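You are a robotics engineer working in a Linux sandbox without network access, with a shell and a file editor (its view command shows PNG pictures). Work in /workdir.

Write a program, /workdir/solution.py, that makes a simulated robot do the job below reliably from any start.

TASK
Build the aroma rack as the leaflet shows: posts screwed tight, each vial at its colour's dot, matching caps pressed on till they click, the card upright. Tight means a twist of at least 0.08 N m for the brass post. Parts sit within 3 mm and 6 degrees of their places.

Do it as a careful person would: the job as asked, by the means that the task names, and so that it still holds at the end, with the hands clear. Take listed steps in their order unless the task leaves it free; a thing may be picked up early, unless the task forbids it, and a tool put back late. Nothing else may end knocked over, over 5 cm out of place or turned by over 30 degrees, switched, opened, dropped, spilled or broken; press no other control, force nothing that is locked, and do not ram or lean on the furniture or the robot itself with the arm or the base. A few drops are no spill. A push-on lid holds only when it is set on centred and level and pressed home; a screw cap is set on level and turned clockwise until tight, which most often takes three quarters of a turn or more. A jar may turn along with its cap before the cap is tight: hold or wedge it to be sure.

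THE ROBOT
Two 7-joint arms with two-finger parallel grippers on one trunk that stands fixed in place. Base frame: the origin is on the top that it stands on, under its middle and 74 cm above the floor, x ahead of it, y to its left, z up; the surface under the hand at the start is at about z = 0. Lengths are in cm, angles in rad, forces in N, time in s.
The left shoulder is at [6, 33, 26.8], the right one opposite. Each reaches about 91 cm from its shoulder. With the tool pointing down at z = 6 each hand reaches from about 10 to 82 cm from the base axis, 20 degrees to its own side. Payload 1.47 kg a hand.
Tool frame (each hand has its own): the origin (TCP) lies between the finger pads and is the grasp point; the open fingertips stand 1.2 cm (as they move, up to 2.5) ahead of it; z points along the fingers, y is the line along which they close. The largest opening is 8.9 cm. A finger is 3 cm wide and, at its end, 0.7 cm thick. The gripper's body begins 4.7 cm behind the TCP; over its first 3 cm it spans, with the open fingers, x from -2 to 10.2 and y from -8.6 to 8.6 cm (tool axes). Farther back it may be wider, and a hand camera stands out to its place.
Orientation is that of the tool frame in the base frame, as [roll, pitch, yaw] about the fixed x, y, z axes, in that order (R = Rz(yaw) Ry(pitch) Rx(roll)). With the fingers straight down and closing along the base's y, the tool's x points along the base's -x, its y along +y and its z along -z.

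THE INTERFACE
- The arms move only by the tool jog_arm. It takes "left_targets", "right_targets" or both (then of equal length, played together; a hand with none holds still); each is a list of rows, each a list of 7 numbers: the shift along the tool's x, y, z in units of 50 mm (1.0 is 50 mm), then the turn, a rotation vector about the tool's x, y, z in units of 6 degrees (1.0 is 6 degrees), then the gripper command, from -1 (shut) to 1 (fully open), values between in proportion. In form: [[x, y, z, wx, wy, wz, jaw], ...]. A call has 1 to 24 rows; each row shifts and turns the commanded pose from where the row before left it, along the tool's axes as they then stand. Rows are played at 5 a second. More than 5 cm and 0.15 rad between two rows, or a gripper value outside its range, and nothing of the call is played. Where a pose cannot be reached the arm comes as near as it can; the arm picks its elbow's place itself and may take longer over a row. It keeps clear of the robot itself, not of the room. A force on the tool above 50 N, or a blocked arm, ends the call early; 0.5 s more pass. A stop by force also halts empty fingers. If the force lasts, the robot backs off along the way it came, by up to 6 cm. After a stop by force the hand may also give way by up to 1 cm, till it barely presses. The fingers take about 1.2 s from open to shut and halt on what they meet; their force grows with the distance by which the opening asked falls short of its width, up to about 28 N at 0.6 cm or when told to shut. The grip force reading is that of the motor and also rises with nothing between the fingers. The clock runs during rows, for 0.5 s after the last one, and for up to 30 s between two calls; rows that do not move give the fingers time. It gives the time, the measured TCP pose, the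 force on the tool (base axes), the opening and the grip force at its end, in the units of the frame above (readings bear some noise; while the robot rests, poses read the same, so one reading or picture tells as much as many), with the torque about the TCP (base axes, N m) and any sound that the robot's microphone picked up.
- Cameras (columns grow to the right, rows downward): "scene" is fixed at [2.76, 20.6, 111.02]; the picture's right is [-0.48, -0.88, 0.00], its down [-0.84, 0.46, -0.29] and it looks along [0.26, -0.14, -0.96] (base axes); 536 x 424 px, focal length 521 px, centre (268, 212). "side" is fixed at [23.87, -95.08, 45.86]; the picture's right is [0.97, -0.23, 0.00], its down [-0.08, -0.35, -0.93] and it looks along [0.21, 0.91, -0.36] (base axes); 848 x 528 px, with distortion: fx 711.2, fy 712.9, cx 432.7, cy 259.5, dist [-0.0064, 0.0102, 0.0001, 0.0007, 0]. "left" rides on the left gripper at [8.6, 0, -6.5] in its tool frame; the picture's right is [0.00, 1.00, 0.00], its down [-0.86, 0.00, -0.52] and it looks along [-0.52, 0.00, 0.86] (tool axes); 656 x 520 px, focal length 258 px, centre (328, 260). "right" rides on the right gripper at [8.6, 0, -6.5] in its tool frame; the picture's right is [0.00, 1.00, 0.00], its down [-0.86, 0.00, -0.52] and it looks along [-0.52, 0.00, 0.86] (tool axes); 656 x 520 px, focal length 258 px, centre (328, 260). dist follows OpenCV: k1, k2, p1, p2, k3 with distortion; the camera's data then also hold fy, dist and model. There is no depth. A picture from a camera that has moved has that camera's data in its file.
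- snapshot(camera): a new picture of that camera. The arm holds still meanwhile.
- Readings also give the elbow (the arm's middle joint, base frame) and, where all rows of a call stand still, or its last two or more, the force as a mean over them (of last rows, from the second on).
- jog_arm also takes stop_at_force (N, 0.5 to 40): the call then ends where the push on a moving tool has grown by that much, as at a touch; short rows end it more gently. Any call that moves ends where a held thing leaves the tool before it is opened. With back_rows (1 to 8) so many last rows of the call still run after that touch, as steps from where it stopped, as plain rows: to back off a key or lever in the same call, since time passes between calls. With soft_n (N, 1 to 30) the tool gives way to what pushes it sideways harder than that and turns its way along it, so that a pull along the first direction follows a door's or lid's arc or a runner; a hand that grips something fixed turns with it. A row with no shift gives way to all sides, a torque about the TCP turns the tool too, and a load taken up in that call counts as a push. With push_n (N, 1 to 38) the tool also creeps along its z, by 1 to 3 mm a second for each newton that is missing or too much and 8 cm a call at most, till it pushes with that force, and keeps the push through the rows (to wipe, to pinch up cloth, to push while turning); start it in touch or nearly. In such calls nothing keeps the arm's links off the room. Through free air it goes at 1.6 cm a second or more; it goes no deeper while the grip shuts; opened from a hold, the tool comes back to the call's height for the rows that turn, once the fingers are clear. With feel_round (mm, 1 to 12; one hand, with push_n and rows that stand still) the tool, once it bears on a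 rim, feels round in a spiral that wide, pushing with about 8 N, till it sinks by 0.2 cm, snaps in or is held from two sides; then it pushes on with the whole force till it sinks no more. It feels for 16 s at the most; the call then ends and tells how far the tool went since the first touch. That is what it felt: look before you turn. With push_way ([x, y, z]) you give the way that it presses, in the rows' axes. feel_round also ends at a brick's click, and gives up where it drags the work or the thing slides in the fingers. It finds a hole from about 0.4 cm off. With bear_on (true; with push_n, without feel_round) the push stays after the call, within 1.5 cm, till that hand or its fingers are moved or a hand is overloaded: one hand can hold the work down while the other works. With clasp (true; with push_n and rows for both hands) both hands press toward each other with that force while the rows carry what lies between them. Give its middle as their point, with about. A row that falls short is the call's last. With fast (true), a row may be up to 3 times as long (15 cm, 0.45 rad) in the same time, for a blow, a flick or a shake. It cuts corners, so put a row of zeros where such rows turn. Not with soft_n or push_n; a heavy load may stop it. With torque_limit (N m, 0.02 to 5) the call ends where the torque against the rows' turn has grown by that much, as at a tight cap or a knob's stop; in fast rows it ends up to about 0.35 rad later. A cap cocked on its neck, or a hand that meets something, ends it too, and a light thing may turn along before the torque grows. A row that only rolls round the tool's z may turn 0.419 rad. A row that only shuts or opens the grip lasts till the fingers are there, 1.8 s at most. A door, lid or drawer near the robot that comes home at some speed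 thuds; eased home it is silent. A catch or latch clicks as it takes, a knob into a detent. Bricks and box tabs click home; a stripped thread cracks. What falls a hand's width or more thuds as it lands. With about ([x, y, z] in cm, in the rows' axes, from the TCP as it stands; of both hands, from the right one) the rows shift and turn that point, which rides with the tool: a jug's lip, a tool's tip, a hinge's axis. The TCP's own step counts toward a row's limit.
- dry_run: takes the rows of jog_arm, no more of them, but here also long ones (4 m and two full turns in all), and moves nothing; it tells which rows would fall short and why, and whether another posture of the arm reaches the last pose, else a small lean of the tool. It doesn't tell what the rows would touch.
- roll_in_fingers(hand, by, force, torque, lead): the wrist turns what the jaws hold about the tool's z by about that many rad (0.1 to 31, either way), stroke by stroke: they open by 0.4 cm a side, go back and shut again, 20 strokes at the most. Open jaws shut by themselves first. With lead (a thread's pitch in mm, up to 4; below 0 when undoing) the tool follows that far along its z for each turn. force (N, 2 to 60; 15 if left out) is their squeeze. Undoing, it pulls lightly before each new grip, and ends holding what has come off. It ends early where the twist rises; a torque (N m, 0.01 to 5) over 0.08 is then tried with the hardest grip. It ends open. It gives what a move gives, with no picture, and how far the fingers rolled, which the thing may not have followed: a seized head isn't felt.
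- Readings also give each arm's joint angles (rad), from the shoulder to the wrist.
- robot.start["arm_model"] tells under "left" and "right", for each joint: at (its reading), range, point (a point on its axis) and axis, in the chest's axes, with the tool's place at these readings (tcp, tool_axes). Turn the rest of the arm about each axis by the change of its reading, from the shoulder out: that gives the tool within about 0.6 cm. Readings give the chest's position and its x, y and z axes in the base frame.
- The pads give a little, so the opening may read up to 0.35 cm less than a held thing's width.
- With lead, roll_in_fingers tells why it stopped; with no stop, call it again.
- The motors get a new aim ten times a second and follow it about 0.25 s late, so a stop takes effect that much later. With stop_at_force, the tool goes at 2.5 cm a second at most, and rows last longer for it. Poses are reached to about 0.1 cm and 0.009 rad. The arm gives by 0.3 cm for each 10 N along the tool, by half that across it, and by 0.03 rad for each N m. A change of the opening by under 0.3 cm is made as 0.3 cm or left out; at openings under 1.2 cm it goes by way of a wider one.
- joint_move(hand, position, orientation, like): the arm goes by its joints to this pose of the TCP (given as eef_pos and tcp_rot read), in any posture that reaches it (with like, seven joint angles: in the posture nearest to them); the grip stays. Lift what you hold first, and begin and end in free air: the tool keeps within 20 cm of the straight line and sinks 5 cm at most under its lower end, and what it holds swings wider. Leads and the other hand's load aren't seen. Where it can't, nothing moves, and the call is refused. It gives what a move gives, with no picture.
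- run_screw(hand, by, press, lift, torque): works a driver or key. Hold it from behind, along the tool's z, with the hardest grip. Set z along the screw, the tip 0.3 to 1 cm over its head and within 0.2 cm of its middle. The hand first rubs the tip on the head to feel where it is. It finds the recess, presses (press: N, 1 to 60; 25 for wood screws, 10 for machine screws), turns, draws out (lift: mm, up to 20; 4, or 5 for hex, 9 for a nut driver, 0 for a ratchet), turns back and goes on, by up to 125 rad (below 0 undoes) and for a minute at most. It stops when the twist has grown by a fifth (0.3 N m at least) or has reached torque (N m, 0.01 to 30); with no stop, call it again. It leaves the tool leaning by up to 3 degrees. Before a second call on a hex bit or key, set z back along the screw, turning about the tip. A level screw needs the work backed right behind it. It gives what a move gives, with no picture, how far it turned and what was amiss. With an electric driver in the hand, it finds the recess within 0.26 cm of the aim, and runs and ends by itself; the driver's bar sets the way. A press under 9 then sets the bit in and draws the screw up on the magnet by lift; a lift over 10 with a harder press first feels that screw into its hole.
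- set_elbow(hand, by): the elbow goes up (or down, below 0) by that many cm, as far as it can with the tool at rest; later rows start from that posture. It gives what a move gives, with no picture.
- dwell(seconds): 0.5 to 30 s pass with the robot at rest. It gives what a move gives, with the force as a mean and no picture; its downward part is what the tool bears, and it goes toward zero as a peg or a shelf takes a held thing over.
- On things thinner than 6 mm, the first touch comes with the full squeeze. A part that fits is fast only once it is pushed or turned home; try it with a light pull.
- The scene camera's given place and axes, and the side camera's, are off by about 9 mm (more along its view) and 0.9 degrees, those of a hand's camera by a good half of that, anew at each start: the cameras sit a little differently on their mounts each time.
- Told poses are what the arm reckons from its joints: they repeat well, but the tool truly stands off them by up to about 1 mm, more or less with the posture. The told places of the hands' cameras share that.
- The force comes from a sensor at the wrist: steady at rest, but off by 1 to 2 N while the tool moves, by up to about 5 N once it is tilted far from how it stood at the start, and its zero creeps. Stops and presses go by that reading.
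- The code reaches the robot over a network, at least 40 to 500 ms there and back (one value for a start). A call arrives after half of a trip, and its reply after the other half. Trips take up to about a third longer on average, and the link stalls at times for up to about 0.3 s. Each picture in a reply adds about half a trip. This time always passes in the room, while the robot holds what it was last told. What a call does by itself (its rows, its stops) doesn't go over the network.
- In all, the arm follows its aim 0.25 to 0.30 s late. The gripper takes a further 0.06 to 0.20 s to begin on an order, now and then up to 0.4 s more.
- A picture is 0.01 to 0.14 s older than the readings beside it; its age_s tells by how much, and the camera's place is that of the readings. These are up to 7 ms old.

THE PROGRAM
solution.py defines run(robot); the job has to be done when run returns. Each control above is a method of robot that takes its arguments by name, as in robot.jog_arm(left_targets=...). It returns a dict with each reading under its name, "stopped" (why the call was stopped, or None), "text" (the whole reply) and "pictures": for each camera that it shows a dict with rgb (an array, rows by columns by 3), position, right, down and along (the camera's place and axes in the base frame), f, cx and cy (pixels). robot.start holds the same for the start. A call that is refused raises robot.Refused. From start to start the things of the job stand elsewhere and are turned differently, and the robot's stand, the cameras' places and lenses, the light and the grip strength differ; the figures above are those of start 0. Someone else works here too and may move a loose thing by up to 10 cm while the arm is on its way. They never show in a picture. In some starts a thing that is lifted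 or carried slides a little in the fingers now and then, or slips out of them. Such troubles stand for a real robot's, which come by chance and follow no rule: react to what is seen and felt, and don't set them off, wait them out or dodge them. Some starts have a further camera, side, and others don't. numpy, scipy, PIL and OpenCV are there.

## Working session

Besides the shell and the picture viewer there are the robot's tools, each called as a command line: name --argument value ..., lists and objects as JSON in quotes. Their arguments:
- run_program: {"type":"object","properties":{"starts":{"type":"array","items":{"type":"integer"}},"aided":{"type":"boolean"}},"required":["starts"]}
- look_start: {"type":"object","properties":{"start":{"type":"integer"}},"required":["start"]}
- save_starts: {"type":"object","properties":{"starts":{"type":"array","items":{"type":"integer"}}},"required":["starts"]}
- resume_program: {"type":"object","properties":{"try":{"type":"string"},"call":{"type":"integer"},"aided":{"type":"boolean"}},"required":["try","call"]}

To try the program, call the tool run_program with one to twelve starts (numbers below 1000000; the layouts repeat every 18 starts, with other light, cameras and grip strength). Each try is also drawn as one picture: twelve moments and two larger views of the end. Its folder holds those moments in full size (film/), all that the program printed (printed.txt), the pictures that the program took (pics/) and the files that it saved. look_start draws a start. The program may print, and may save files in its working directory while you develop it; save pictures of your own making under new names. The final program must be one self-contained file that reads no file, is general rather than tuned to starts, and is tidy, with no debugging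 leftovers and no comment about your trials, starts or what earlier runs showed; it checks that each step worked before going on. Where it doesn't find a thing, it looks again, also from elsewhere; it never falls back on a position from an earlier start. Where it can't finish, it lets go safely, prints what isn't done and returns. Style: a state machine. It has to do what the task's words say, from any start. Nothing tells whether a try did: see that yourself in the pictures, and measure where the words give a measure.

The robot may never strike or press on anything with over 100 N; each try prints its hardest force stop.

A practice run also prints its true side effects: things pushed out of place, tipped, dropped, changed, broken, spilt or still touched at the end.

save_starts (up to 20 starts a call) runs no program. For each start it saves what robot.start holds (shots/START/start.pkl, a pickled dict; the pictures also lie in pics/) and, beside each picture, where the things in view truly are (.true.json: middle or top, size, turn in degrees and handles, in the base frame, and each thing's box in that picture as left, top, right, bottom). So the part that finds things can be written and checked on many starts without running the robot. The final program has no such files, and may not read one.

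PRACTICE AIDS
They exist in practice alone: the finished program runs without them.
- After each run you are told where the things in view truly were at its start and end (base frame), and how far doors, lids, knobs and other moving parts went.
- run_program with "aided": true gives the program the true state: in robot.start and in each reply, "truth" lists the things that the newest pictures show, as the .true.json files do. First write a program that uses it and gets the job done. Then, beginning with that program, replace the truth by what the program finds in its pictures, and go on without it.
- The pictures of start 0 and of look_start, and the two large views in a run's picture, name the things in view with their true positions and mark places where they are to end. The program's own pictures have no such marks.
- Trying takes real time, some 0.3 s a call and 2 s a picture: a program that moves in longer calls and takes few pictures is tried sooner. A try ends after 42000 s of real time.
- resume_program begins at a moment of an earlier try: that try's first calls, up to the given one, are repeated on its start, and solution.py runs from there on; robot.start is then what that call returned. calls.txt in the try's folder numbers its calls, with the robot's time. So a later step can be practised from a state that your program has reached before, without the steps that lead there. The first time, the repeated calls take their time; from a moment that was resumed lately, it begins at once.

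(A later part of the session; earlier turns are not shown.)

run_program --starts '[522,523,524,525,526,528,531,533,534,538]' --aided false

```text
start 522: the program ran to its end; ended at 1156 s after 567 calls; force stops 0; side effects: none; picture: runs/067_start522/film.png
truly, at the start (base frame, cm): aroma rack base middle [22.7, 6.3, 2.6], turned 86.0 degrees; holed rail middle [43.6, 14.7, 1.4], turned 56.0 degrees; cherry vial middle [32.0, 32.9, 5.8], turned -91.0 degrees; lemon vial middle [29.1, 39.9, 5.8], turned -91.0 degrees; mint vial middle [39.0, 32.8, 5.8], turned -91.0 degrees; violet vial middle [22.1, 40.1, 5.8], turned -91.0 degrees; pepper vial middle [36.1, 39.8, 5.8], turned -91.0 degrees; key card middle [43.0, -20.3, 5.4], turned -91.0 degrees; brass post middle [19.1, 32.6, 1.7], turned 119.0 degrees; brass post middle [23.6, -17.0, 3.7], turned -91.0 degrees; red vial cap middle [26.2, -29.2, 1.8], turned 84.0 degrees; yellow vial cap middle [31.1, -19.2, 1.8], turned 133.0 degrees; green vial cap middle [35.4, -26.7, 1.8], turned -6.0 degrees; purple vial cap middle [40.0, -14.9, 1.8], turned 88.0 degrees; black vial cap middle [23.0, -22.3, 1.8], turned 154.0 degrees; beige work board middle [34.0, 7.9, 1.6], turned -91.0 degrees
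truly, at the end (base frame, cm): aroma rack base middle [23.0, 8.0, 2.6], turned 89.0 degrees; holed rail middle [22.7, 4.0, 7.8], turned 89.0 degrees; cherry vial middle [22.5, -4.8, 7.0], turned 162.0 degrees; lemon vial middle [22.6, -0.3, 7.0], turned -17.0 degrees; mint vial middle [22.7, 4.0, 7.0], turned -125.0 degrees; violet vial middle [22.8, 8.4, 7.0], turned -167.0 degrees; pepper vial middle [22.9, 12.8, 7.0], turned -81.0 degrees; key card middle [23.1, 22.3, 7.6], turned 89.0 degrees; brass post middle [22.9, 16.6, 5.9], turned -11.0 degrees; brass post middle [22.3, -8.6, 5.9], turned 59.0 degrees; red vial cap middle [22.5, -4.7, 11.6], turned -82.0 degrees; yellow vial cap middle [22.6, -0.3, 11.6], turned -122.0 degrees; green vial cap middle [22.7, 4.0, 11.6], turned 20.0 degrees; purple vial cap middle [22.8, 8.4, 11.6], turned 71.0 degrees; black vial cap middle [22.9, 12.8, 11.6], turned -88.0 degrees
The aroma rack is built.

start 523: the program ran to its end; ended at 1267 s after 610 calls; force stops 0; side effects: none; picture: runs/067_start523/film.png
truly, at the start (base frame, cm): aroma rack base middle [15.1, 0.4, 2.6], turned 98.0 degrees; holed rail middle [44.7, 11.6, 1.4], turned -44.0 degrees; cherry vial middle [27.1, 26.4, 5.8], turned -91.0 degrees; lemon vial middle [24.1, 33.4, 5.8], turned -91.0 degrees; mint vial middle [34.1, 26.3, 5.8], turned -91.0 degrees; violet vial middle [17.1, 33.5, 5.8], turned -91.0 degrees; pepper vial middle [31.1, 33.3, 5.8], turned -91.0 degrees; key card middle [38.5, -26.8, 5.4], turned -91.0 degrees; brass post middle [9.7, 24.0, 0.8], turned 116.0 degrees; brass post middle [9.1, -21.3, 0.8], turned -86.0 degrees; red vial cap middle [22.9, -32.0, 1.8], turned 49.0 degrees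; yellow vial cap middle [26.6, -23.6, 1.8], turned -91.0 degrees; green vial cap middle [30.5, -30.7, 1.8], turned -91.0 degrees; purple vial cap middle [33.1, -23.7, 1.8], turned -91.0 degrees; black vial cap middle [17.6, -35.0, 1.8], turned 111.0 degrees; beige work board middle [29.3, 1.3, 1.6], turned -91.0 degrees
truly, at the end (base frame, cm): aroma rack base middle [28.2, 1.5, 2.6], turned 99.0 degrees; holed rail middle [28.6, -2.6, 7.8], turned -81.0 degrees; cherry vial middle [30.0, -11.3, 7.0], turned -82.0 degrees; lemon vial middle [29.3, -6.9, 7.0], turned -51.0 degrees; mint vial middle [28.6, -2.6, 7.0], turned 128.0 degrees; violet vial middle [27.9, 1.7, 7.0], turned -142.0 degrees; pepper vial middle [27.2, 6.1, 7.0], turned 143.0 degrees; key card middle [25.7, 15.5, 7.6], turned 99.0 degrees; red vial cap middle [30.0, -11.3, 11.6], turned 103.0 degrees; yellow vial cap middle [29.3, -6.9, 11.6], turned 24.0 degrees; green vial cap middle [28.6, -2.6, 11.6], turned -52.0 degrees; purple vial cap middle [27.9, 1.7, 11.6], turned -172.0 degrees; black vial cap middle [27.2, 6.1, 11.6], turned 30.0 degrees
The aroma rack is built.

start 524: the program ran to its end; ended at 1141 s after 588 calls; force stops 0; side effects: none; picture: runs/067_start524/film.png
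truly, at the start (base frame, cm): aroma rack base middle [20.4, 2.2, 2.6], turned -90.0 degrees; holed rail middle [42.2, -9.0, 1.4], turned 178.0 degrees; cherry vial middle [28.2, 27.2, 5.8], turned -90.0 degrees; lemon vial middle [25.2, 34.2, 5.8], turned -90.0 degrees; mint vial middle [35.2, 27.2, 5.8], turned -90.0 degrees; violet vial middle [18.2, 34.2, 5.8], turned -90.0 degrees; pepper vial middle [32.2, 34.2, 5.8], turned -90.0 degrees; key card middle [40.2, -25.8, 5.4], turned -90.0 degrees; brass post middle [12.4, 23.0, 0.8], turned -87.0 degrees; brass post middle [16.3, -24.1, 1.7], turned -144.0 degrees; red vial cap middle [25.2, -29.8, 1.8], turned -90.0 degrees; yellow vial cap middle [27.6, -24.3, 1.8], turned 103.0 degrees; green vial cap middle [37.0, -27.5, 1.8], turned -33.0 degrees; purple vial cap middle [34.7, -22.8, 1.8], turned -90.0 degrees; black vial cap middle [23.3, -34.0, 1.8], turned 88.0 degrees; beige work board middle [30.7, 2.2, 1.6], turned -90.0 degrees
truly, at the end (base frame, cm): aroma rack base middle [20.5, 2.1, 2.6], turned -90.0 degrees; holed rail middle [20.9, 6.0, 7.8], turned -90.0 degrees; cherry vial middle [20.9, 14.8, 7.0], turned -44.0 degrees; lemon vial middle [20.9, 10.5, 7.0], turned -44.0 degrees; mint vial middle [20.8, 6.0, 7.0], turned -91.0 degrees; violet vial middle [20.8, 1.6, 7.0], turned -26.0 degrees; pepper vial middle [20.8, -2.7, 7.0], turned -166.0 degrees; key card middle [20.8, -12.2, 7.6], turned -90.0 degrees; brass post middle [20.8, -6.5, 5.9], turned -166.0 degrees; brass post middle [20.8, 18.7, 5.9], turned 172.0 degrees; red vial cap middle [20.9, 14.8, 11.6], turned -165.0 degrees; yellow vial cap middle [20.9, 10.5, 11.6], turned 103.0 degrees; green vial cap middle [20.8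, 6.0, 11.6], turned 46.0 degrees; purple vial cap middle [20.8, 1.6, 11.6], turned 0.0 degrees; black vial cap middle [20.8, -2.7, 11.6], turned 133.0 degrees
The aroma rack is built.

start 525: the program ran to its end; ended at 1278 s after 570 calls; force stops 0; side effects: none; picture: runs/067_start525/film.png
truly, at the start (base frame, cm): aroma rack base middle [20.4, 2.2, 2.6], turned -90.0 degrees; holed rail middle [33.0, -1.2, 1.4], turned 85.0 degrees; cherry vial middle [28.2, 27.2, 5.8], turned -90.0 degrees; lemon vial middle [25.2, 34.2, 5.8], turned -90.0 degrees; mint vial middle [35.2, 27.2, 5.8], turned -90.0 degrees; violet vial middle [18.2, 34.2, 5.8], turned -90.0 degrees; pepper vial middle [32.2, 34.2, 5.8], turned -90.0 degrees; key card middle [40.2, -25.8, 5.4], turned -90.0 degrees; brass post middle [12.8, 24.7, 1.1], turned -145.0 degrees; brass post middle [21.3, -19.5, 1.7], turned 150.0 degrees; red vial cap middle [25.2, -29.8, 1.8], turned -90.0 degrees; yellow vial cap middle [26.1, -21.6, 1.8], turned -93.0 degrees; green vial cap middle [30.4, -33.8, 1.8], turned 11.0 degrees; purple vial cap middle [32.6, -26.1, 1.8], turned -67.0 degrees; black vial cap middle [18.2, -29.8, 1.8], turned -90.0 degrees; beige work board middle [30.7, 2.2, 1.6], turned -90.0 degrees
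truly, at the end (base frame, cm): aroma rack base middle [22.5, 4.2, 2.6], turned -90.0 degrees; holed rail middle [22.8, 8.3, 7.8], turned 90.0 degrees; cherry vial middle [22.7, 16.9, 7.0], turned 150.0 degrees; lemon vial middle [22.8, 12.6, 7.0], turned 134.0 degrees; mint vial middle [22.8, 8.2, 7.0], turned -45.0 degrees; violet vial middle [22.8, 3.9, 7.0], turned -31.0 degrees; pepper vial middle [22.7, -0.6, 7.0], turned -90.0 degrees; key card middle [22.8, -10.1, 7.6], turned -90.0 degrees; brass post middle [22.8, -4.4, 5.9], turned 66.0 degrees; brass post middle [22.8, 20.8, 5.9], turned 114.0 degrees; red vial cap middle [22.7, 16.9, 11.6], turned 165.0 degrees; yellow vial cap middle [22.8, 12.6, 11.6], turned 57.0 degrees; green vial cap middle [22.8, 8.2, 11.6], turned -48.0 degrees; purple vial cap middle [22.8, 3.9, 11.6], turned 44.0 degrees; black vial cap middle [22.7, -0.6, 11.6], turned -165.0 degrees
The aroma rack is built.

start 526: the program ran to its end; ended at 1225 s after 662 calls; force stops 0; side effects: none; picture: runs/067_start526/film.png
truly, at the start (base frame, cm): aroma rack base middle [18.9, -3.2, 2.6], turned -89.0 degrees; holed rail middle [35.4, 5.8, 1.4], turned -107.0 degrees; cherry vial middle [31.8, 22.6, 5.8], turned -89.0 degrees; lemon vial middle [28.7, 29.6, 5.8], turned -89.0 degrees; mint vial middle [38.8, 22.8, 5.8], turned -89.0 degrees; violet vial middle [21.7, 29.4, 5.8], turned -89.0 degrees; pepper vial middle [35.7, 29.7, 5.8], turned -89.0 degrees; key card middle [44.8, -30.1, 5.4], turned -89.0 degrees; brass post middle [19.8, 19.3, 1.7], turned -130.0 degrees; brass post middle [23.2, -29.2, 1.7], turned -53.0 degrees; red vial cap middle [28.9, -37.9, 1.8], turned 83.0 degrees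; yellow vial cap middle [31.9, -20.6, 1.8], turned -105.0 degrees; green vial cap middle [41.4, -33.5, 1.8], turned -13.0 degrees; purple vial cap middle [39.3, -27.2, 1.8], turned -89.0 degrees; black vial cap middle [22.9, -34.5, 1.8], turned -89.0 degrees; beige work board middle [34.8, -2.3, 1.6], turned -89.0 degrees
truly, at the end (base frame, cm): aroma rack base middle [23.9, -4.8, 2.6], turned -89.0 degrees; holed rail middle [24.2, -0.8, 7.8], turned 91.0 degrees; cherry vial middle [24.0, 8.0, 7.0], turned 122.0 degrees; lemon vial middle [24.1, 3.6, 7.0], turned 86.0 degrees; mint vial middle [24.2, -0.8, 7.0], turned -88.0 degrees; violet vial middle [24.2, -5.2, 7.0], turned -88.0 degrees; pepper vial middle [24.3, -9.6, 7.0], turned -54.0 degrees; key card middle [24.4, -19.1, 7.6], turned -89.0 degrees; brass post middle [24.3, -13.4, 5.9], turned 95.0 degrees; brass post middle [23.9, 11.8, 5.9], turned -69.0 degrees; red vial cap middle [24.0, 8.0, 11.6], turned -65.0 degrees; yellow vial cap middle [24.1, 3.6, 11.6], turned -13.0 degrees; green vial cap middle [24.2, -0.8, 11.6], turned 93.0 degrees; purple vial cap middle [24.2, -5.2, 11.6], turned 1.0 degrees; black vial cap middle [24.3, -9.6, 11.6], turned -74.0 degrees
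The aroma rack is built.

start 528: the program ran to its end; ended at 974 s after 436 calls; force stops 0; side effects: none; picture: runs/067_start528/film.png
truly, at the start (base frame, cm): aroma rack base middle [12.0, -1.0, 2.4], turned -92.0 degrees; holed rail middle [45.8, -5.1, 1.3], turned -160.0 degrees; cherry vial middle [26.8, 18.1, 5.8], turned -89.0 degrees; lemon vial middle [23.6, 25.1, 5.8], turned -89.0 degrees; mint vial middle [33.8, 18.2, 5.8], turned -89.0 degrees; violet vial middle [16.6, 25.0, 5.8], turned -89.0 degrees; pepper vial middle [30.6, 25.2, 5.8], turned -89.0 degrees; key card middle [39.7, -34.7, 5.4], turned -89.0 degrees; brass post middle [19.3, 18.0, 3.7], turned -89.0 degrees; brass post middle [22.6, -33.9, 1.7], turned 136.0 degrees; red vial cap middle [25.2, -43.6, 1.8], turned -53.0 degrees; yellow vial cap middle [26.1, -25.9, 1.8], turned 0.0 degrees; green vial cap middle [33.6, -41.7, 1.8], turned 127.0 degrees; purple vial cap middle [34.1, -31.8, 1.8], turned -89.0 degrees; black vial cap middle [-5.0, -32.4, 0.9], turned -50.0 degrees; beige work board middle [29.7, -6.8, 1.6], turned -89.0 degrees
truly, at the end (base frame, cm): aroma rack base middle [25.6, -4.9, 2.6], turned -109.0 degrees; holed rail middle [27.2, -1.2, 7.8], turned -109.0 degrees; cherry vial middle [30.1, 7.1, 7.0], turned -110.0 degrees; lemon vial middle [28.6, 2.9, 7.0], turned 103.0 degrees; mint vial middle [27.2, -1.1, 7.0], turned 12.0 degrees; violet vial middle [25.8, -5.3, 7.0], turned 13.0 degrees; pepper vial middle [24.3, -9.5, 7.0], turned -93.0 degrees; key card middle [39.7, -34.7, 5.4], turned -89.0 degrees; brass post middle [23.1, -13.1, 5.9], turned 147.0 degrees; brass post middle [31.2, 10.7, 5.9], turned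 -84.0 degrees; red vial cap middle [30.1, 7.1, 11.6], turned -177.0 degrees; yellow vial cap middle [28.6, 2.9, 11.6], turned -19.0 degrees; green vial cap middle [27.2, -1.1, 11.6], turned 154.0 degrees; purple vial cap middle [25.8, -5.3, 11.6], turned 133.0 degrees; black vial cap middle [-5.0, -32.4, 0.9], turned -50.0 degrees
Not done (the black cap cannot be gripped): black cap, card.

start 531: the program ran to its end; ended at 1201 s after 604 calls; force stops 0; side effects: none; picture: runs/067_start531/film.png
truly, at the start (base frame, cm): aroma rack base middle [20.4, 2.2, 2.6], turned -90.0 degrees; holed rail middle [46.7, 12.6, 1.4], turned 40.0 degrees; cherry vial middle [28.2, 27.2, 5.8], turned -90.0 degrees; lemon vial middle [25.2, 34.2, 5.8], turned -90.0 degrees; mint vial middle [35.2, 27.2, 5.8], turned -90.0 degrees; violet vial middle [18.2, 34.2, 5.8], turned -90.0 degrees; pepper vial middle [32.2, 34.2, 5.8], turned -90.0 degrees; key card middle [40.2, -25.8, 5.4], turned -90.0 degrees; brass post middle [12.2, 22.8, 0.8], turned 115.0 degrees; brass post middle [12.0, -19.6, 1.0], turned 138.0 degrees; red vial cap middle [25.2, -29.8, 1.8], turned -90.0 degrees; yellow vial cap middle [28.0, -25.4, 1.8], turned 23.0 degrees; green vial cap middle [32.3, -32.4, 1.8], turned -148.0 degrees; purple vial cap middle [34.7, -22.8, 1.8], turned -90.0 degrees; black vial cap middle [18.2, -29.8, 1.8], turned -90.0 degrees; beige work board middle [30.7, 2.2, 1.6], turned -90.0 degrees
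truly, at the end (base frame, cm): aroma rack base middle [25.7, 1.9, 2.6], turned -90.0 degrees; holed rail middle [26.1, 5.9, 7.8], turned 90.0 degrees; cherry vial middle [26.1, 14.6, 7.0], turned 119.0 degrees; lemon vial middle [26.1, 10.2, 7.0], turned -180.0 degrees; mint vial middle [25.9, 5.9, 7.0], turned 88.0 degrees; violet vial middle [26.0, 1.5, 7.0], turned -32.0 degrees; pepper vial middle [25.9, -2.9, 7.0], turned 2.0 degrees; key card middle [26.0, -12.4, 7.6], turned -90.0 degrees; brass post middle [25.9, -6.7, 5.9], turned -87.0 degrees; brass post middle [26.1, 18.5, 5.9], turned -60.0 degrees; red vial cap middle [26.1, 14.6, 11.6], turned 60.0 degrees; yellow vial cap middle [26.1, 10.2, 11.6], turned 8.0 degrees; green vial cap middle [25.9, 5.9, 11.6], turned 123.0 degrees; purple vial cap middle [26.0, 1.5, 11.6], turned -1.0 degrees; black vial cap middle [25.9, -2.9, 11.6], turned 0.0 degrees
The aroma rack is built.

start 533: the program ran to its end; ended at 1218 s after 537 calls; force stops 0; side effects: none; picture: runs/067_start533/film.png
truly, at the start (base frame, cm): aroma rack base middle [18.9, -2.1, 2.6], turned -118.0 degrees; holed rail middle [52.7, -13.8, 1.3], turned 176.0 degrees; cherry vial middle [33.2, 22.2, 5.8], turned -90.0 degrees; lemon vial middle [30.2, 29.2, 5.8], turned -90.0 degrees; mint vial middle [40.2, 22.2, 5.8], turned -90.0 degrees; violet vial middle [23.2, 29.2, 5.8], turned -90.0 degrees; pepper vial middle [37.2, 29.2, 5.8], turned -90.0 degrees; key card middle [45.2, -30.8, 5.4], turned -90.0 degrees; brass post middle [21.2, 21.8, 1.7], turned 180.0 degrees; brass post middle [27.6, -24.7, 1.7], turned -123.0 degrees; red vial cap middle [30.2, -34.8, 1.8], turned -90.0 degrees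; yellow vial cap middle [34.5, -29.9, 1.8], turned -72.0 degrees; green vial cap middle [41.8, -35.1, 1.8], turned 153.0 degrees; purple vial cap middle [40.0, -26.7, 1.8], turned 163.0 degrees; black vial cap middle [25.6, -36.0, 1.8], turned -130.0 degrees; beige work board middle [35.7, -2.8, 1.6], turned -90.0 degrees
truly, at the end (base frame, cm): aroma rack base middle [29.7, -0.2, 2.6], turned -90.0 degrees; holed rail middle [30.1, 3.8, 7.8], turned -90.0 degrees; cherry vial middle [30.1, 12.5, 7.0], turned 167.0 degrees; lemon vial middle [30.1, 8.2, 7.0], turned 179.0 degrees; mint vial middle [30.1, 3.8, 7.0], turned 82.0 degrees; violet vial middle [30.1, -0.5, 7.0], turned -31.0 degrees; pepper vial middle [30.0, -5.0, 7.0], turned -45.0 degrees; key card middle [30.0, -14.5, 7.6], turned -90.0 degrees; brass post middle [30.1, 16.4, 5.9], turned 149.0 degrees; brass post middle [30.0, -8.8, 5.9], turned 10.0 degrees; red vial cap middle [30.1, 12.5, 11.6], turned -15.0 degrees; yellow vial cap middle [30.1, 8.2, 11.6], turned -177.0 degrees; green vial cap middle [30.1, 3.8, 11.6], turned -103.0 degrees; purple vial cap middle [30.1, -0.5, 11.6], turned -107.0 degrees; black vial cap middle [30.0, -5.0, 11.6], turned 110.0 degrees
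The aroma rack is built.

start 534: the program ran to its end; ended at 1286 s after 579 calls; force stops 0; side effects: none; picture: runs/067_start534/film.png
truly, at the start (base frame, cm): aroma rack base middle [19.5, -6.9, 2.6], turned -90.0 degrees; holed rail middle [38.2, -13.7, 1.4], turned 110.0 degrees; cherry vial middle [27.3, 18.1, 5.8], turned -90.0 degrees; lemon vial middle [24.3, 25.1, 5.8], turned -90.0 degrees; mint vial middle [34.3, 18.2, 5.8], turned -90.0 degrees; violet vial middle [17.3, 25.1, 5.8], turned -90.0 degrees; pepper vial middle [31.3, 25.1, 5.8], turned -90.0 degrees; key card middle [39.4, -34.8, 5.4], turned -90.0 degrees; brass post middle [9.8, 13.9, 0.8], turned 61.0 degrees; brass post middle [19.2, -35.0, 1.7], turned -34.0 degrees; red vial cap middle [24.8, -41.5, 1.8], turned -176.0 degrees; yellow vial cap middle [27.1, -23.0, 1.8], turned -81.0 degrees; green vial cap middle [34.7, -40.1, 1.8], turned -2.0 degrees; purple vial cap middle [34.8, -34.5, 1.8], turned 9.0 degrees; black vial cap middle [17.4, -38.9, 1.8], turned -90.0 degrees; beige work board middle [29.8, -6.9, 1.6], turned -90.0 degrees
truly, at the end (base frame, cm): aroma rack base middle [19.7, -6.5, 2.6], turned -91.0 degrees; holed rail middle [20.1, -2.6, 7.8], turned -91.0 degrees; cherry vial middle [20.2, 6.3, 7.0], turned -60.0 degrees; lemon vial middle [20.1, 1.9, 7.0], turned -136.0 degrees; mint vial middle [20.0, -2.5, 7.0], turned 178.0 degrees; violet vial middle [20.0, -6.9, 7.0], turned -15.0 degrees; pepper vial middle [19.9, -11.3, 7.0], turned -121.0 degrees; key card middle [19.7, -20.9, 7.6], turned -91.0 degrees; brass post middle [19.8, -15.1, 5.9], turned -120.0 degrees; red vial cap middle [20.2, 6.3, 11.6], turned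 -27.0 degrees; yellow vial cap middle [20.1, 1.9, 11.6], turned -172.0 degrees; green vial cap middle [20.0, -2.5, 11.6], turned 117.0 degrees; purple vial cap middle [20.0, -6.9, 11.6], turned 83.0 degrees; black vial cap middle [19.9, -11.3, 11.6], turned -62.0 degrees
The aroma rack is built.

start 538: the program ran to its end; ended at 1322 s after 580 calls; force stops 0; side effects: none; picture: runs/067_start538/film.png
truly, at the start (base frame, cm): aroma rack base middle [13.9, 4.6, 1.7], turned -89.0 degrees; holed rail middle [44.7, 11.9, 1.4], turned -80.0 degrees; cherry vial middle [33.2, 32.2, 5.8], turned -90.0 degrees; lemon vial middle [30.2, 39.2, 5.8], turned -90.0 degrees; mint vial middle [40.2, 32.2, 5.8], turned -90.0 degrees; violet vial middle [23.2, 39.2, 5.8], turned -90.0 degrees; pepper vial middle [37.2, 39.2, 5.8], turned -90.0 degrees; key card middle [45.2, -20.8, 5.4], turned -90.0 degrees; brass post middle [22.0, 32.0, 1.7], turned 145.0 degrees; brass post middle [27.8, -16.6, 1.7], turned -164.0 degrees; red vial cap middle [30.2, -24.8, 1.8], turned -90.0 degrees; yellow vial cap middle [35.8, -18.5, 1.8], turned 153.0 degrees; green vial cap middle [38.8, -25.6, 1.8], turned 7.0 degrees; purple vial cap middle [41.2, -15.5, 1.8], turned -21.0 degrees; black vial cap middle [25.5, -23.2, 1.8], turned -165.0 degrees; beige work board middle [35.7, 7.2, 1.6], turned -90.0 degrees
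truly, at the end (base frame, cm): aroma rack base middle [31.8, 7.1, 2.6], turned -70.0 degrees; holed rail middle [30.8, 10.9, 7.8], turned 110.0 degrees; cherry vial middle [27.8, 19.2, 7.0], turned 34.0 degrees; lemon vial middle [29.4, 15.1, 7.0], turned -129.0 degrees; mint vial middle [30.8, 11.0, 7.0], turned 66.0 degrees; violet vial middle [32.3, 6.9, 7.0], turned 96.0 degrees; pepper vial middle [33.8, 2.8, 7.0], turned 79.0 degrees; key card middle [37.0, -6.2, 7.6], turned -70.0 degrees; brass post middle [26.5, 22.9, 5.9], turned 103.0 degrees; brass post middle [35.0, -0.9, 5.9], turned -65.0 degrees; red vial cap middle [27.8, 19.2, 11.6], turned -85.0 degrees; yellow vial cap middle [29.4, 15.1, 11.6], turned -22.0 degrees; green vial cap middle [30.8, 11.0, 11.6], turned -168.0 degrees; purple vial cap middle [32.3, 6.9, 11.6], turned 133.0 degrees; black vial cap middle [33.8, 2.8, 11.6], turned 34.0 degrees
The aroma rack is built.
```

look_start --start 528

```text
t: 0.0
left_eef_pos: [38.94, 4.38, 29.7]
left_tcp_rot: [3.141, 0.0, 3.14]
left_contact_force: [0.0, 0.0, 0.0]
left_ft_torque: [0.0, 0.0, 0.0]
left_gripper_width: 8.87
left_grip_force: 0.1
left_joint angles: [0.703, -0.145, 0.01, 2.0, 0.0, 1.286, -2.428]
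left_elbow: [6.69, 32.33, 56.63]
right_eef_pos: [32.69, -21.6, 35.62]
right_tcp_rot: [-3.142, 0.0, 3.14]
right_contact_force: [0.0, 0.0, 0.0]
right_ft_torque: [0.0, 0.0, 0.0]
right_gripper_width: 8.87
right_grip_force: 0.1
right_joint angles: [1.07, -0.723, -0.428, 2.22, -0.278, 1.597, -2.407]
right_elbow: [0.29, -47.9, 51.89]
chest position: [0.01, -0.02, 26.8]
chest axes: [[1.0, -0.0004, 0.0], [0.0004, 1.0, 0.0], [0.0, 0.0, 1.0]]
pictures: runs/068_start528/pics/000_scene.png, runs/068_start528/pics/000_right.png, runs/068_start528/pics/000_left.png, runs/068_start528/pics/000_side.png
```

View /workdir/runs/067_start528/film.png

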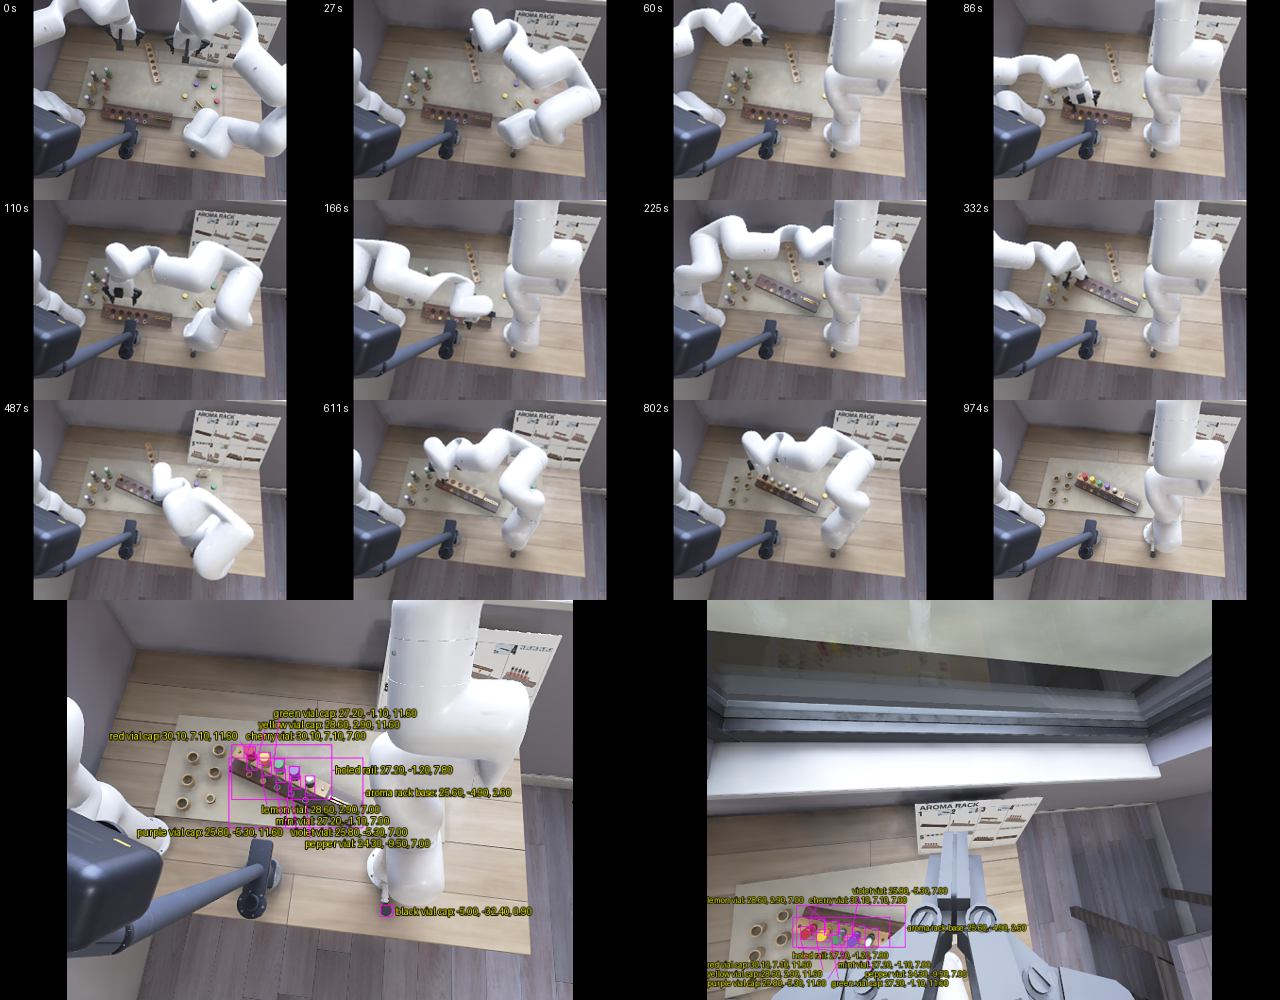

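```bash
cd /workdir; cat src/c_world.py | sed -n 1,254p
```

```text
# ---------------------------------------------------------------------------------------------
# The kit, the work board and the room
# ---------------------------------------------------------------------------------------------
# A part's frame has its origin in the middle of its foot and z up; x runs along the base (toward
# the card slot), the rail and the card.

BOARD = np.array([32.0, 80.0, 0.9])
BOARD_TOP = BOARD[2]
BOARD_CUPS = [(-2.5, 25), (-5.5, 32), (4.5, 25), (-12.5, 32), (1.5, 32)]
BOARD_RINGS = [(-10.4, 25), (-10.4, -25)]
BOARD_CARD_STAND = (9.5, -28)
CUP_RADIUS, CUP_HEIGHT, RING_RADIUS, RING_HEIGHT = 1.72, 2.2, 1.33, 1.0
CARD_STAND = np.array([1.5, 6.0, 1.2])

BASE = np.array([38.0, 7.8, 2.2])
RAIL = np.array([28.0, 4.0, 0.9])
CARD = np.array([7.0, 0.3, 9.0])
# The card's coloured dots, which both of its faces bear, and their radius.
CARD_DOTS, CARD_DOT_RADIUS = np.array([(2.13, CARD[1] / 2, 6.6 - 1.1 * row) for row in range(5)]), 0.4
HOLES = 4.4 * np.arange(-2, 3)
HOLE_RADIUS, PIN_HOLE_RADIUS, PIN_HOLE_X = 1.275, 0.42, 12.6
ROW_X, ROW_Y, DOT_Y, DOT_Z = -4.0, 0.3, -2.81, 2.265
DOT_RADIUS, DOT_RIM_RADIUS, POCKET_DEPTH = 0.65, 0.87, 1.0
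STUD_RADIUS, STUD_HEIGHT = 0.3, 1.0
SLOT_X, HOLDER = 14.38, np.array([7.96, 1.18, 1.18])
POST_RADIUS, POST_SHOULDER, PIN_RADIUS, PIN_TOP, POST_LENGTH = 0.79, 4.2, 0.385, 5.2, 5.6
VIAL_RADIUS, BAND, STOPPER_RADIUS, STOPPER, VIAL_LENGTH = 1.21, (6.28, 8.48), 0.96, (8.65, 9.6), 9.7
CAP_RADIUS, CAP_BORE, CAP_RIM, CAP_HEIGHT, CAP_SEAT = 1.33, 1.0, 1.74, 1.85, 8.58
HEIGHTS = {"base": BASE[2], "rail": RAIL[2], "card": CARD[2], "post": POST_LENGTH, "vial": VIAL_LENGTH,
           "cap": CAP_HEIGHT}
COLOURS = ("red", "yellow", "green", "purple", "black")


class Solid:
    """A box, or a cylinder about its z, given by its middle's pose and its half sizes."""

    def __init__(self, frame, half, is_round=False):
        self.frame, self.half, self.is_round = frame, np.array(half, float), is_round
        self.extent = np.abs(frame[:3, :3]) @ self.half
        self.ball = (*frame[:3, 3], length(self.half))

    def moved(self, frame):
        return Solid(frame @ self.frame, self.half, self.is_round)

    def distance(self, points):
        local = (points - self.frame[:3, 3]) @ self.frame[:3, :3]
        if self.is_round:
            beyond = np.stack([np.hypot(local[..., 0], local[..., 1]), np.abs(local[..., 2])], -1)
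            beyond -= self.half[1:]
        else:
            beyond = np.abs(local) - self.half
        return np.linalg.norm(np.maximum(beyond, 0), axis=-1) + np.minimum(beyond.max(-1), 0)

    def hides(self, points, eye, slack=0.04):
        """Which of the points lie behind the solid as seen from the eye."""
        start = (points - self.frame[:3, 3]) @ self.frame[:3, :3]
        way = (eye - self.frame[:3, 3]) @ self.frame[:3, :3] - start + 1e-9
        half = self.half - slack
        a, b = (-half - start) / way, (half - start) / way
        enter, leave = np.minimum(a, b), np.maximum(a, b)
        if self.is_round:
            square = (way[:, :2] ** 2).sum(1)
            nearest = -(start * way)[:, :2].sum(1) / square
            chord = (half[0] ** 2 - (start[:, :2] ** 2).sum(1)) / square + nearest ** 2
            chord = np.sign(chord) * np.sqrt(np.abs(chord))
            enter[:, 0], leave[:, 0] = nearest - chord, nearest + chord
        return np.maximum(enter.max(1), 0) < np.minimum(leave.min(1), 1)


def near_sight(solids, points, eye):
    """Those of the solids that come near enough to the lines from the points to the eye to hide any."""
    balls, middle = np.array([solid.ball for solid in solids]), points.mean(0)
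    offsets, way = balls[:, :3] - middle, eye - middle
    offsets -= np.outer(np.clip(offsets @ way / (way @ way), 0, 1), way)
    spread = np.linalg.norm(points - middle, axis=1).max()
    return itertools.compress(solids, np.linalg.norm(offsets, axis=1) < balls[:, 3] + spread)


def box(size, x=0.0, y=0.0, z=0.0):
    return Solid(pose((x, y, z + size[2] / 2)), np.array(size) / 2)


def cylinder(radius, height, x=0.0, y=0.0, z=0.0):
    return Solid(pose((x, y, z + height / 2)), (radius, radius, height / 2), True)


def clearance(solids, spheres, limit=6.0):
    """The least gap between the solids and each set of spheres, at most the limit."""
    points, radii = spheres[..., :3].reshape(-1, 3), spheres[..., 3].ravel()
    gaps = np.full(len(points), limit)
    pad = radii + limit
    low, high = points.min(0) - pad.max(), points.max(0) + pad.max()
    for solid in solids:
        middle = solid.frame[:3, 3]
        if (middle + solid.extent < low).any() or (middle - solid.extent > high).any():
            continue
        near = np.flatnonzero(points[:, 2] - pad < middle[2] + solid.extent[2])
        for axis in (1, 0):
            near = near[np.abs(points[near, axis] - middle[axis]) < pad[near] + solid.extent[axis]]
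        gaps[near] = np.minimum(gaps[near], solid.distance(points[near]) - radii[near])
    return gaps.reshape(spheres.shape[:-1]).min(-1)


def place_spheres(frames, spheres):
    """The spheres as they stand in each of the frames."""
    centres = np.swapaxes(frames[..., :3, :3] @ spheres[:, :3].T, -1, -2) + frames[..., None, :3, 3]
    return np.concatenate([centres, np.broadcast_to(spheres[:, 3:], centres.shape[:-1] + (1,))], -1)


def sphere_grid(xs, ys, zs, radius):
    return np.array([point + (radius,) for point in itertools.product(xs, ys, zs)], float)


SHAPES = {
    "base": [box(BASE), box(HOLDER, SLOT_X, ROW_Y, BASE[2])] + [
        cylinder(STUD_RADIUS, STUD_HEIGHT, ROW_X + x, ROW_Y, BASE[2]) for x in (-PIN_HOLE_X, PIN_HOLE_X)],
    "rail": [box(RAIL)],
    "card": [box(CARD)],
    "post": [cylinder(POST_RADIUS, POST_SHOULDER), cylinder(PIN_RADIUS, POST_LENGTH)],
    "vial": [cylinder(VIAL_RADIUS, BAND[1]), cylinder(STOPPER_RADIUS, STOPPER[1])],
    "cap": [cylinder(CAP_RADIUS, CAP_RIM)]}
COVERS = {
    "base": sphere_grid(np.linspace(-18.5, 18.5, 32), (-3.4, 0, 3.4), (0.6, 1.6), 0.6),
    "rail": sphere_grid(np.linspace(-13.6, 13.6, 30), (-1.55, 1.55), (0.45,), 0.45),
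    "card": sphere_grid(np.linspace(-3.3, 3.3, 7), (0,), np.linspace(0.2, 8.8, 6), 0.2),
    "post": sphere_grid((0,), (0,), np.linspace(0.8, 4.8, 6), POST_RADIUS),
    "vial": sphere_grid((0,), (0,), np.linspace(1.2, 8.5, 8), VIAL_RADIUS),
    "cap": np.array([tuple(0.45 * level(a))[:2] + (0.92, 0.92) for a in np.arange(6) * 60 * DEG])}
MAST = [cylinder(5.2, 5.5), cylinder(4.2, 10), box((20, 6.4, 3.8), -2.5, 0, 9.4),
        Solid(axis_pose((-8.4, 0, 40), (-13.8, 0, 56)), (2.5, 2.5, 30), True),
        box((24, 22, 40), -12, 0, 68)]


class Part:
    """One part of the kit; pose is None while its place is unknown."""

    def __init__(self, kind, colour=None, number=None):
        self.kind, self.colour, self.pose = kind, colour, None
        self.name = " ".join(str(word) for word in (colour, kind, number) if word)
        self.last = self.seat = None
        self.done = self.doubted = False

    def unseat(self):
        self.seat, self.done, self.doubted = None, False, True

    def solids(self):
        return [] if self.pose is None else [solid.moved(self.pose) for solid in SHAPES[self.kind]]


class World:
    """What is known about the places of the parts, the board and the room around it."""

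    def __init__(self):
        self.board, self.least_y, self.frame, self.feet = None, -13.0, list(MAST), []
        self.base, self.rail, self.card = Part("base"), Part("rail"), Part("card")
        self.posts = [Part("post", number=number) for number in (1, 2)]
        self.vials = [Part("vial", colour) for colour in COLOURS]
        self.caps = [Part("cap", colour) for colour in COLOURS]
        self.parts = [self.base, *self.posts, self.rail, *self.vials, *self.caps, self.card]
        self.dots = None

    def set_base(self, frame):
        """Places the base and every part that is seated on it."""
        self.base.pose = frame
        for part in self.parts:
            if part.seat is not None:
                part.pose = None if frame is None else frame @ part.seat

    def place(self, part, frame):
        if part is self.base:
            self.set_base(frame)
        part.pose, part.doubted = frame, False

    def free_seats(self, part):
        """Where the part may go, as poses on the base."""
        if part.kind == "post":
            seats = [flat_pose(ROW_X + x, ROW_Y, BASE[2]) for x in (-PIN_HOLE_X, PIN_HOLE_X)]
            return [seat for seat in seats if not any(np.array_equal(post.seat, seat) for post in self.posts)]
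        if part.kind == "rail":
            return [flat_pose(ROW_X, ROW_Y, BASE[2] + POST_SHOULDER)]
        if part.kind == "card":
            return [flat_pose(SLOT_X, ROW_Y, BASE[2])]
        height = BASE[2] - POCKET_DEPTH + (CAP_SEAT if part.kind == "cap" else 0)
        return [flat_pose(ROW_X + HOLES[self.dots.index(part.colour)], ROW_Y, height)]

    def seat_under(self, part):
        """The free seat in which the part stands already, if there is one."""
        for seat in self.free_seats(part):
            off = inverse(self.base.pose @ seat) @ part.pose
            higher_end = off[2, 3] + SHAPES[part.kind][0].half[0] * abs(off[2, 0])
            if length(off[:2, 3]) < 0.35 and higher_end < 0.75 and tilt(off) < 7 * DEG:
                return seat
        return None

    def card_slots(self):
        """The card's poses in its stand on the board and in its slot on the base."""
        stand = self.board @ flat_pose(*BOARD_CARD_STAND, BOARD_TOP, -math.pi / 2)
        return [stand] + ([] if self.base.pose is None else [self.base.pose @ self.free_seats(self.card)[0]])

    def slot_near(self, frame):
        """The slot in which a card at this pose stands, whichever face it shows; None if there is none."""
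        for slot in self.card_slots():
            off = inverse(slot) @ frame
            if length(off[:3, 3]) < 1.0 and min(abs(off[0, 0]), off[2, 2]) > math.cos(10 * DEG):
                return slot
        return None

    def on_board(self, points, inset=0.0):
        local = apply(inverse(self.board), points)
        return (np.abs(local[..., :2]) < BOARD[:2] / 2 - inset).all(-1)

    def is_perched(self, part):
        """Whether the part is a post that lies across the board's edge."""
        ends = apply(part.pose, [-0.8 * EZ, (POST_LENGTH + 0.8) * EZ])
        return part.kind == "post" and is_lying(part.pose) and self.on_board(ends).sum() == 1

    def floor(self, points):
        """The height of what bears a thing at these places: the base, the board or the table."""
        heights = np.where(self.on_board(points), BOARD_TOP, 0.0)
        if self.base.pose is None:
            return heights
        on_base = (np.abs(apply(inverse(self.base.pose), points)[..., :2]) < BASE[:2] / 2).all(-1)
        return np.where(on_base, self.base.pose[2, 3] + BASE[2], heights)

    def ground(self):
        table = [box((400, 400, 20), z=-20)]
        return table + ([box((44, 100, 12), 32, -3)] if self.board is None else [box(BOARD).moved(self.board)])

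    def holders(self):
        if self.board is None:
            return []
        solids = [cylinder(CUP_RADIUS, CUP_HEIGHT, x, y, BOARD_TOP) for x, y in BOARD_CUPS]
        solids += [cylinder(RING_RADIUS, RING_HEIGHT, x, y, BOARD_TOP) for x, y in BOARD_RINGS]
        solids.append(box(CARD_STAND, *BOARD_CARD_STAND, BOARD_TOP))
        return [solid.moved(self.board) for solid in solids]

    def around_board(self, solids):
        """The solids placed around the board, or around all its likely places while it is unseen."""
        boards = [flat_pose(29, y, 0) for y in (self.least_y, 9)] if self.board is None else [self.board]
        return [solid.moved(board) for board in boards for solid in solids]

    def walls(self):
        return self.around_board([box((200, 20, 200), 0, 72), box((20, 300, 200), 49)])

    def room(self):
        """The walls, the sill, the leaflet and its prop."""
        slope = turn(EY * math.atan2(14.6, 26.5))
        leaflet = Solid(pose(np.array([24.7, -38.5, 13.25]) + slope @ (4, 0, 0), slope), (4.2, 22, 15.6))
        return self.walls() + self.around_board([box((12, 150, 6), 39, -49, 30), leaflet, box((16, 44, 12), 32, -38.5)])

    def things(self, without=()):
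        return self.feet + self.holders() + [s for part in self.parts if part not in without for s in part.solids()]
```

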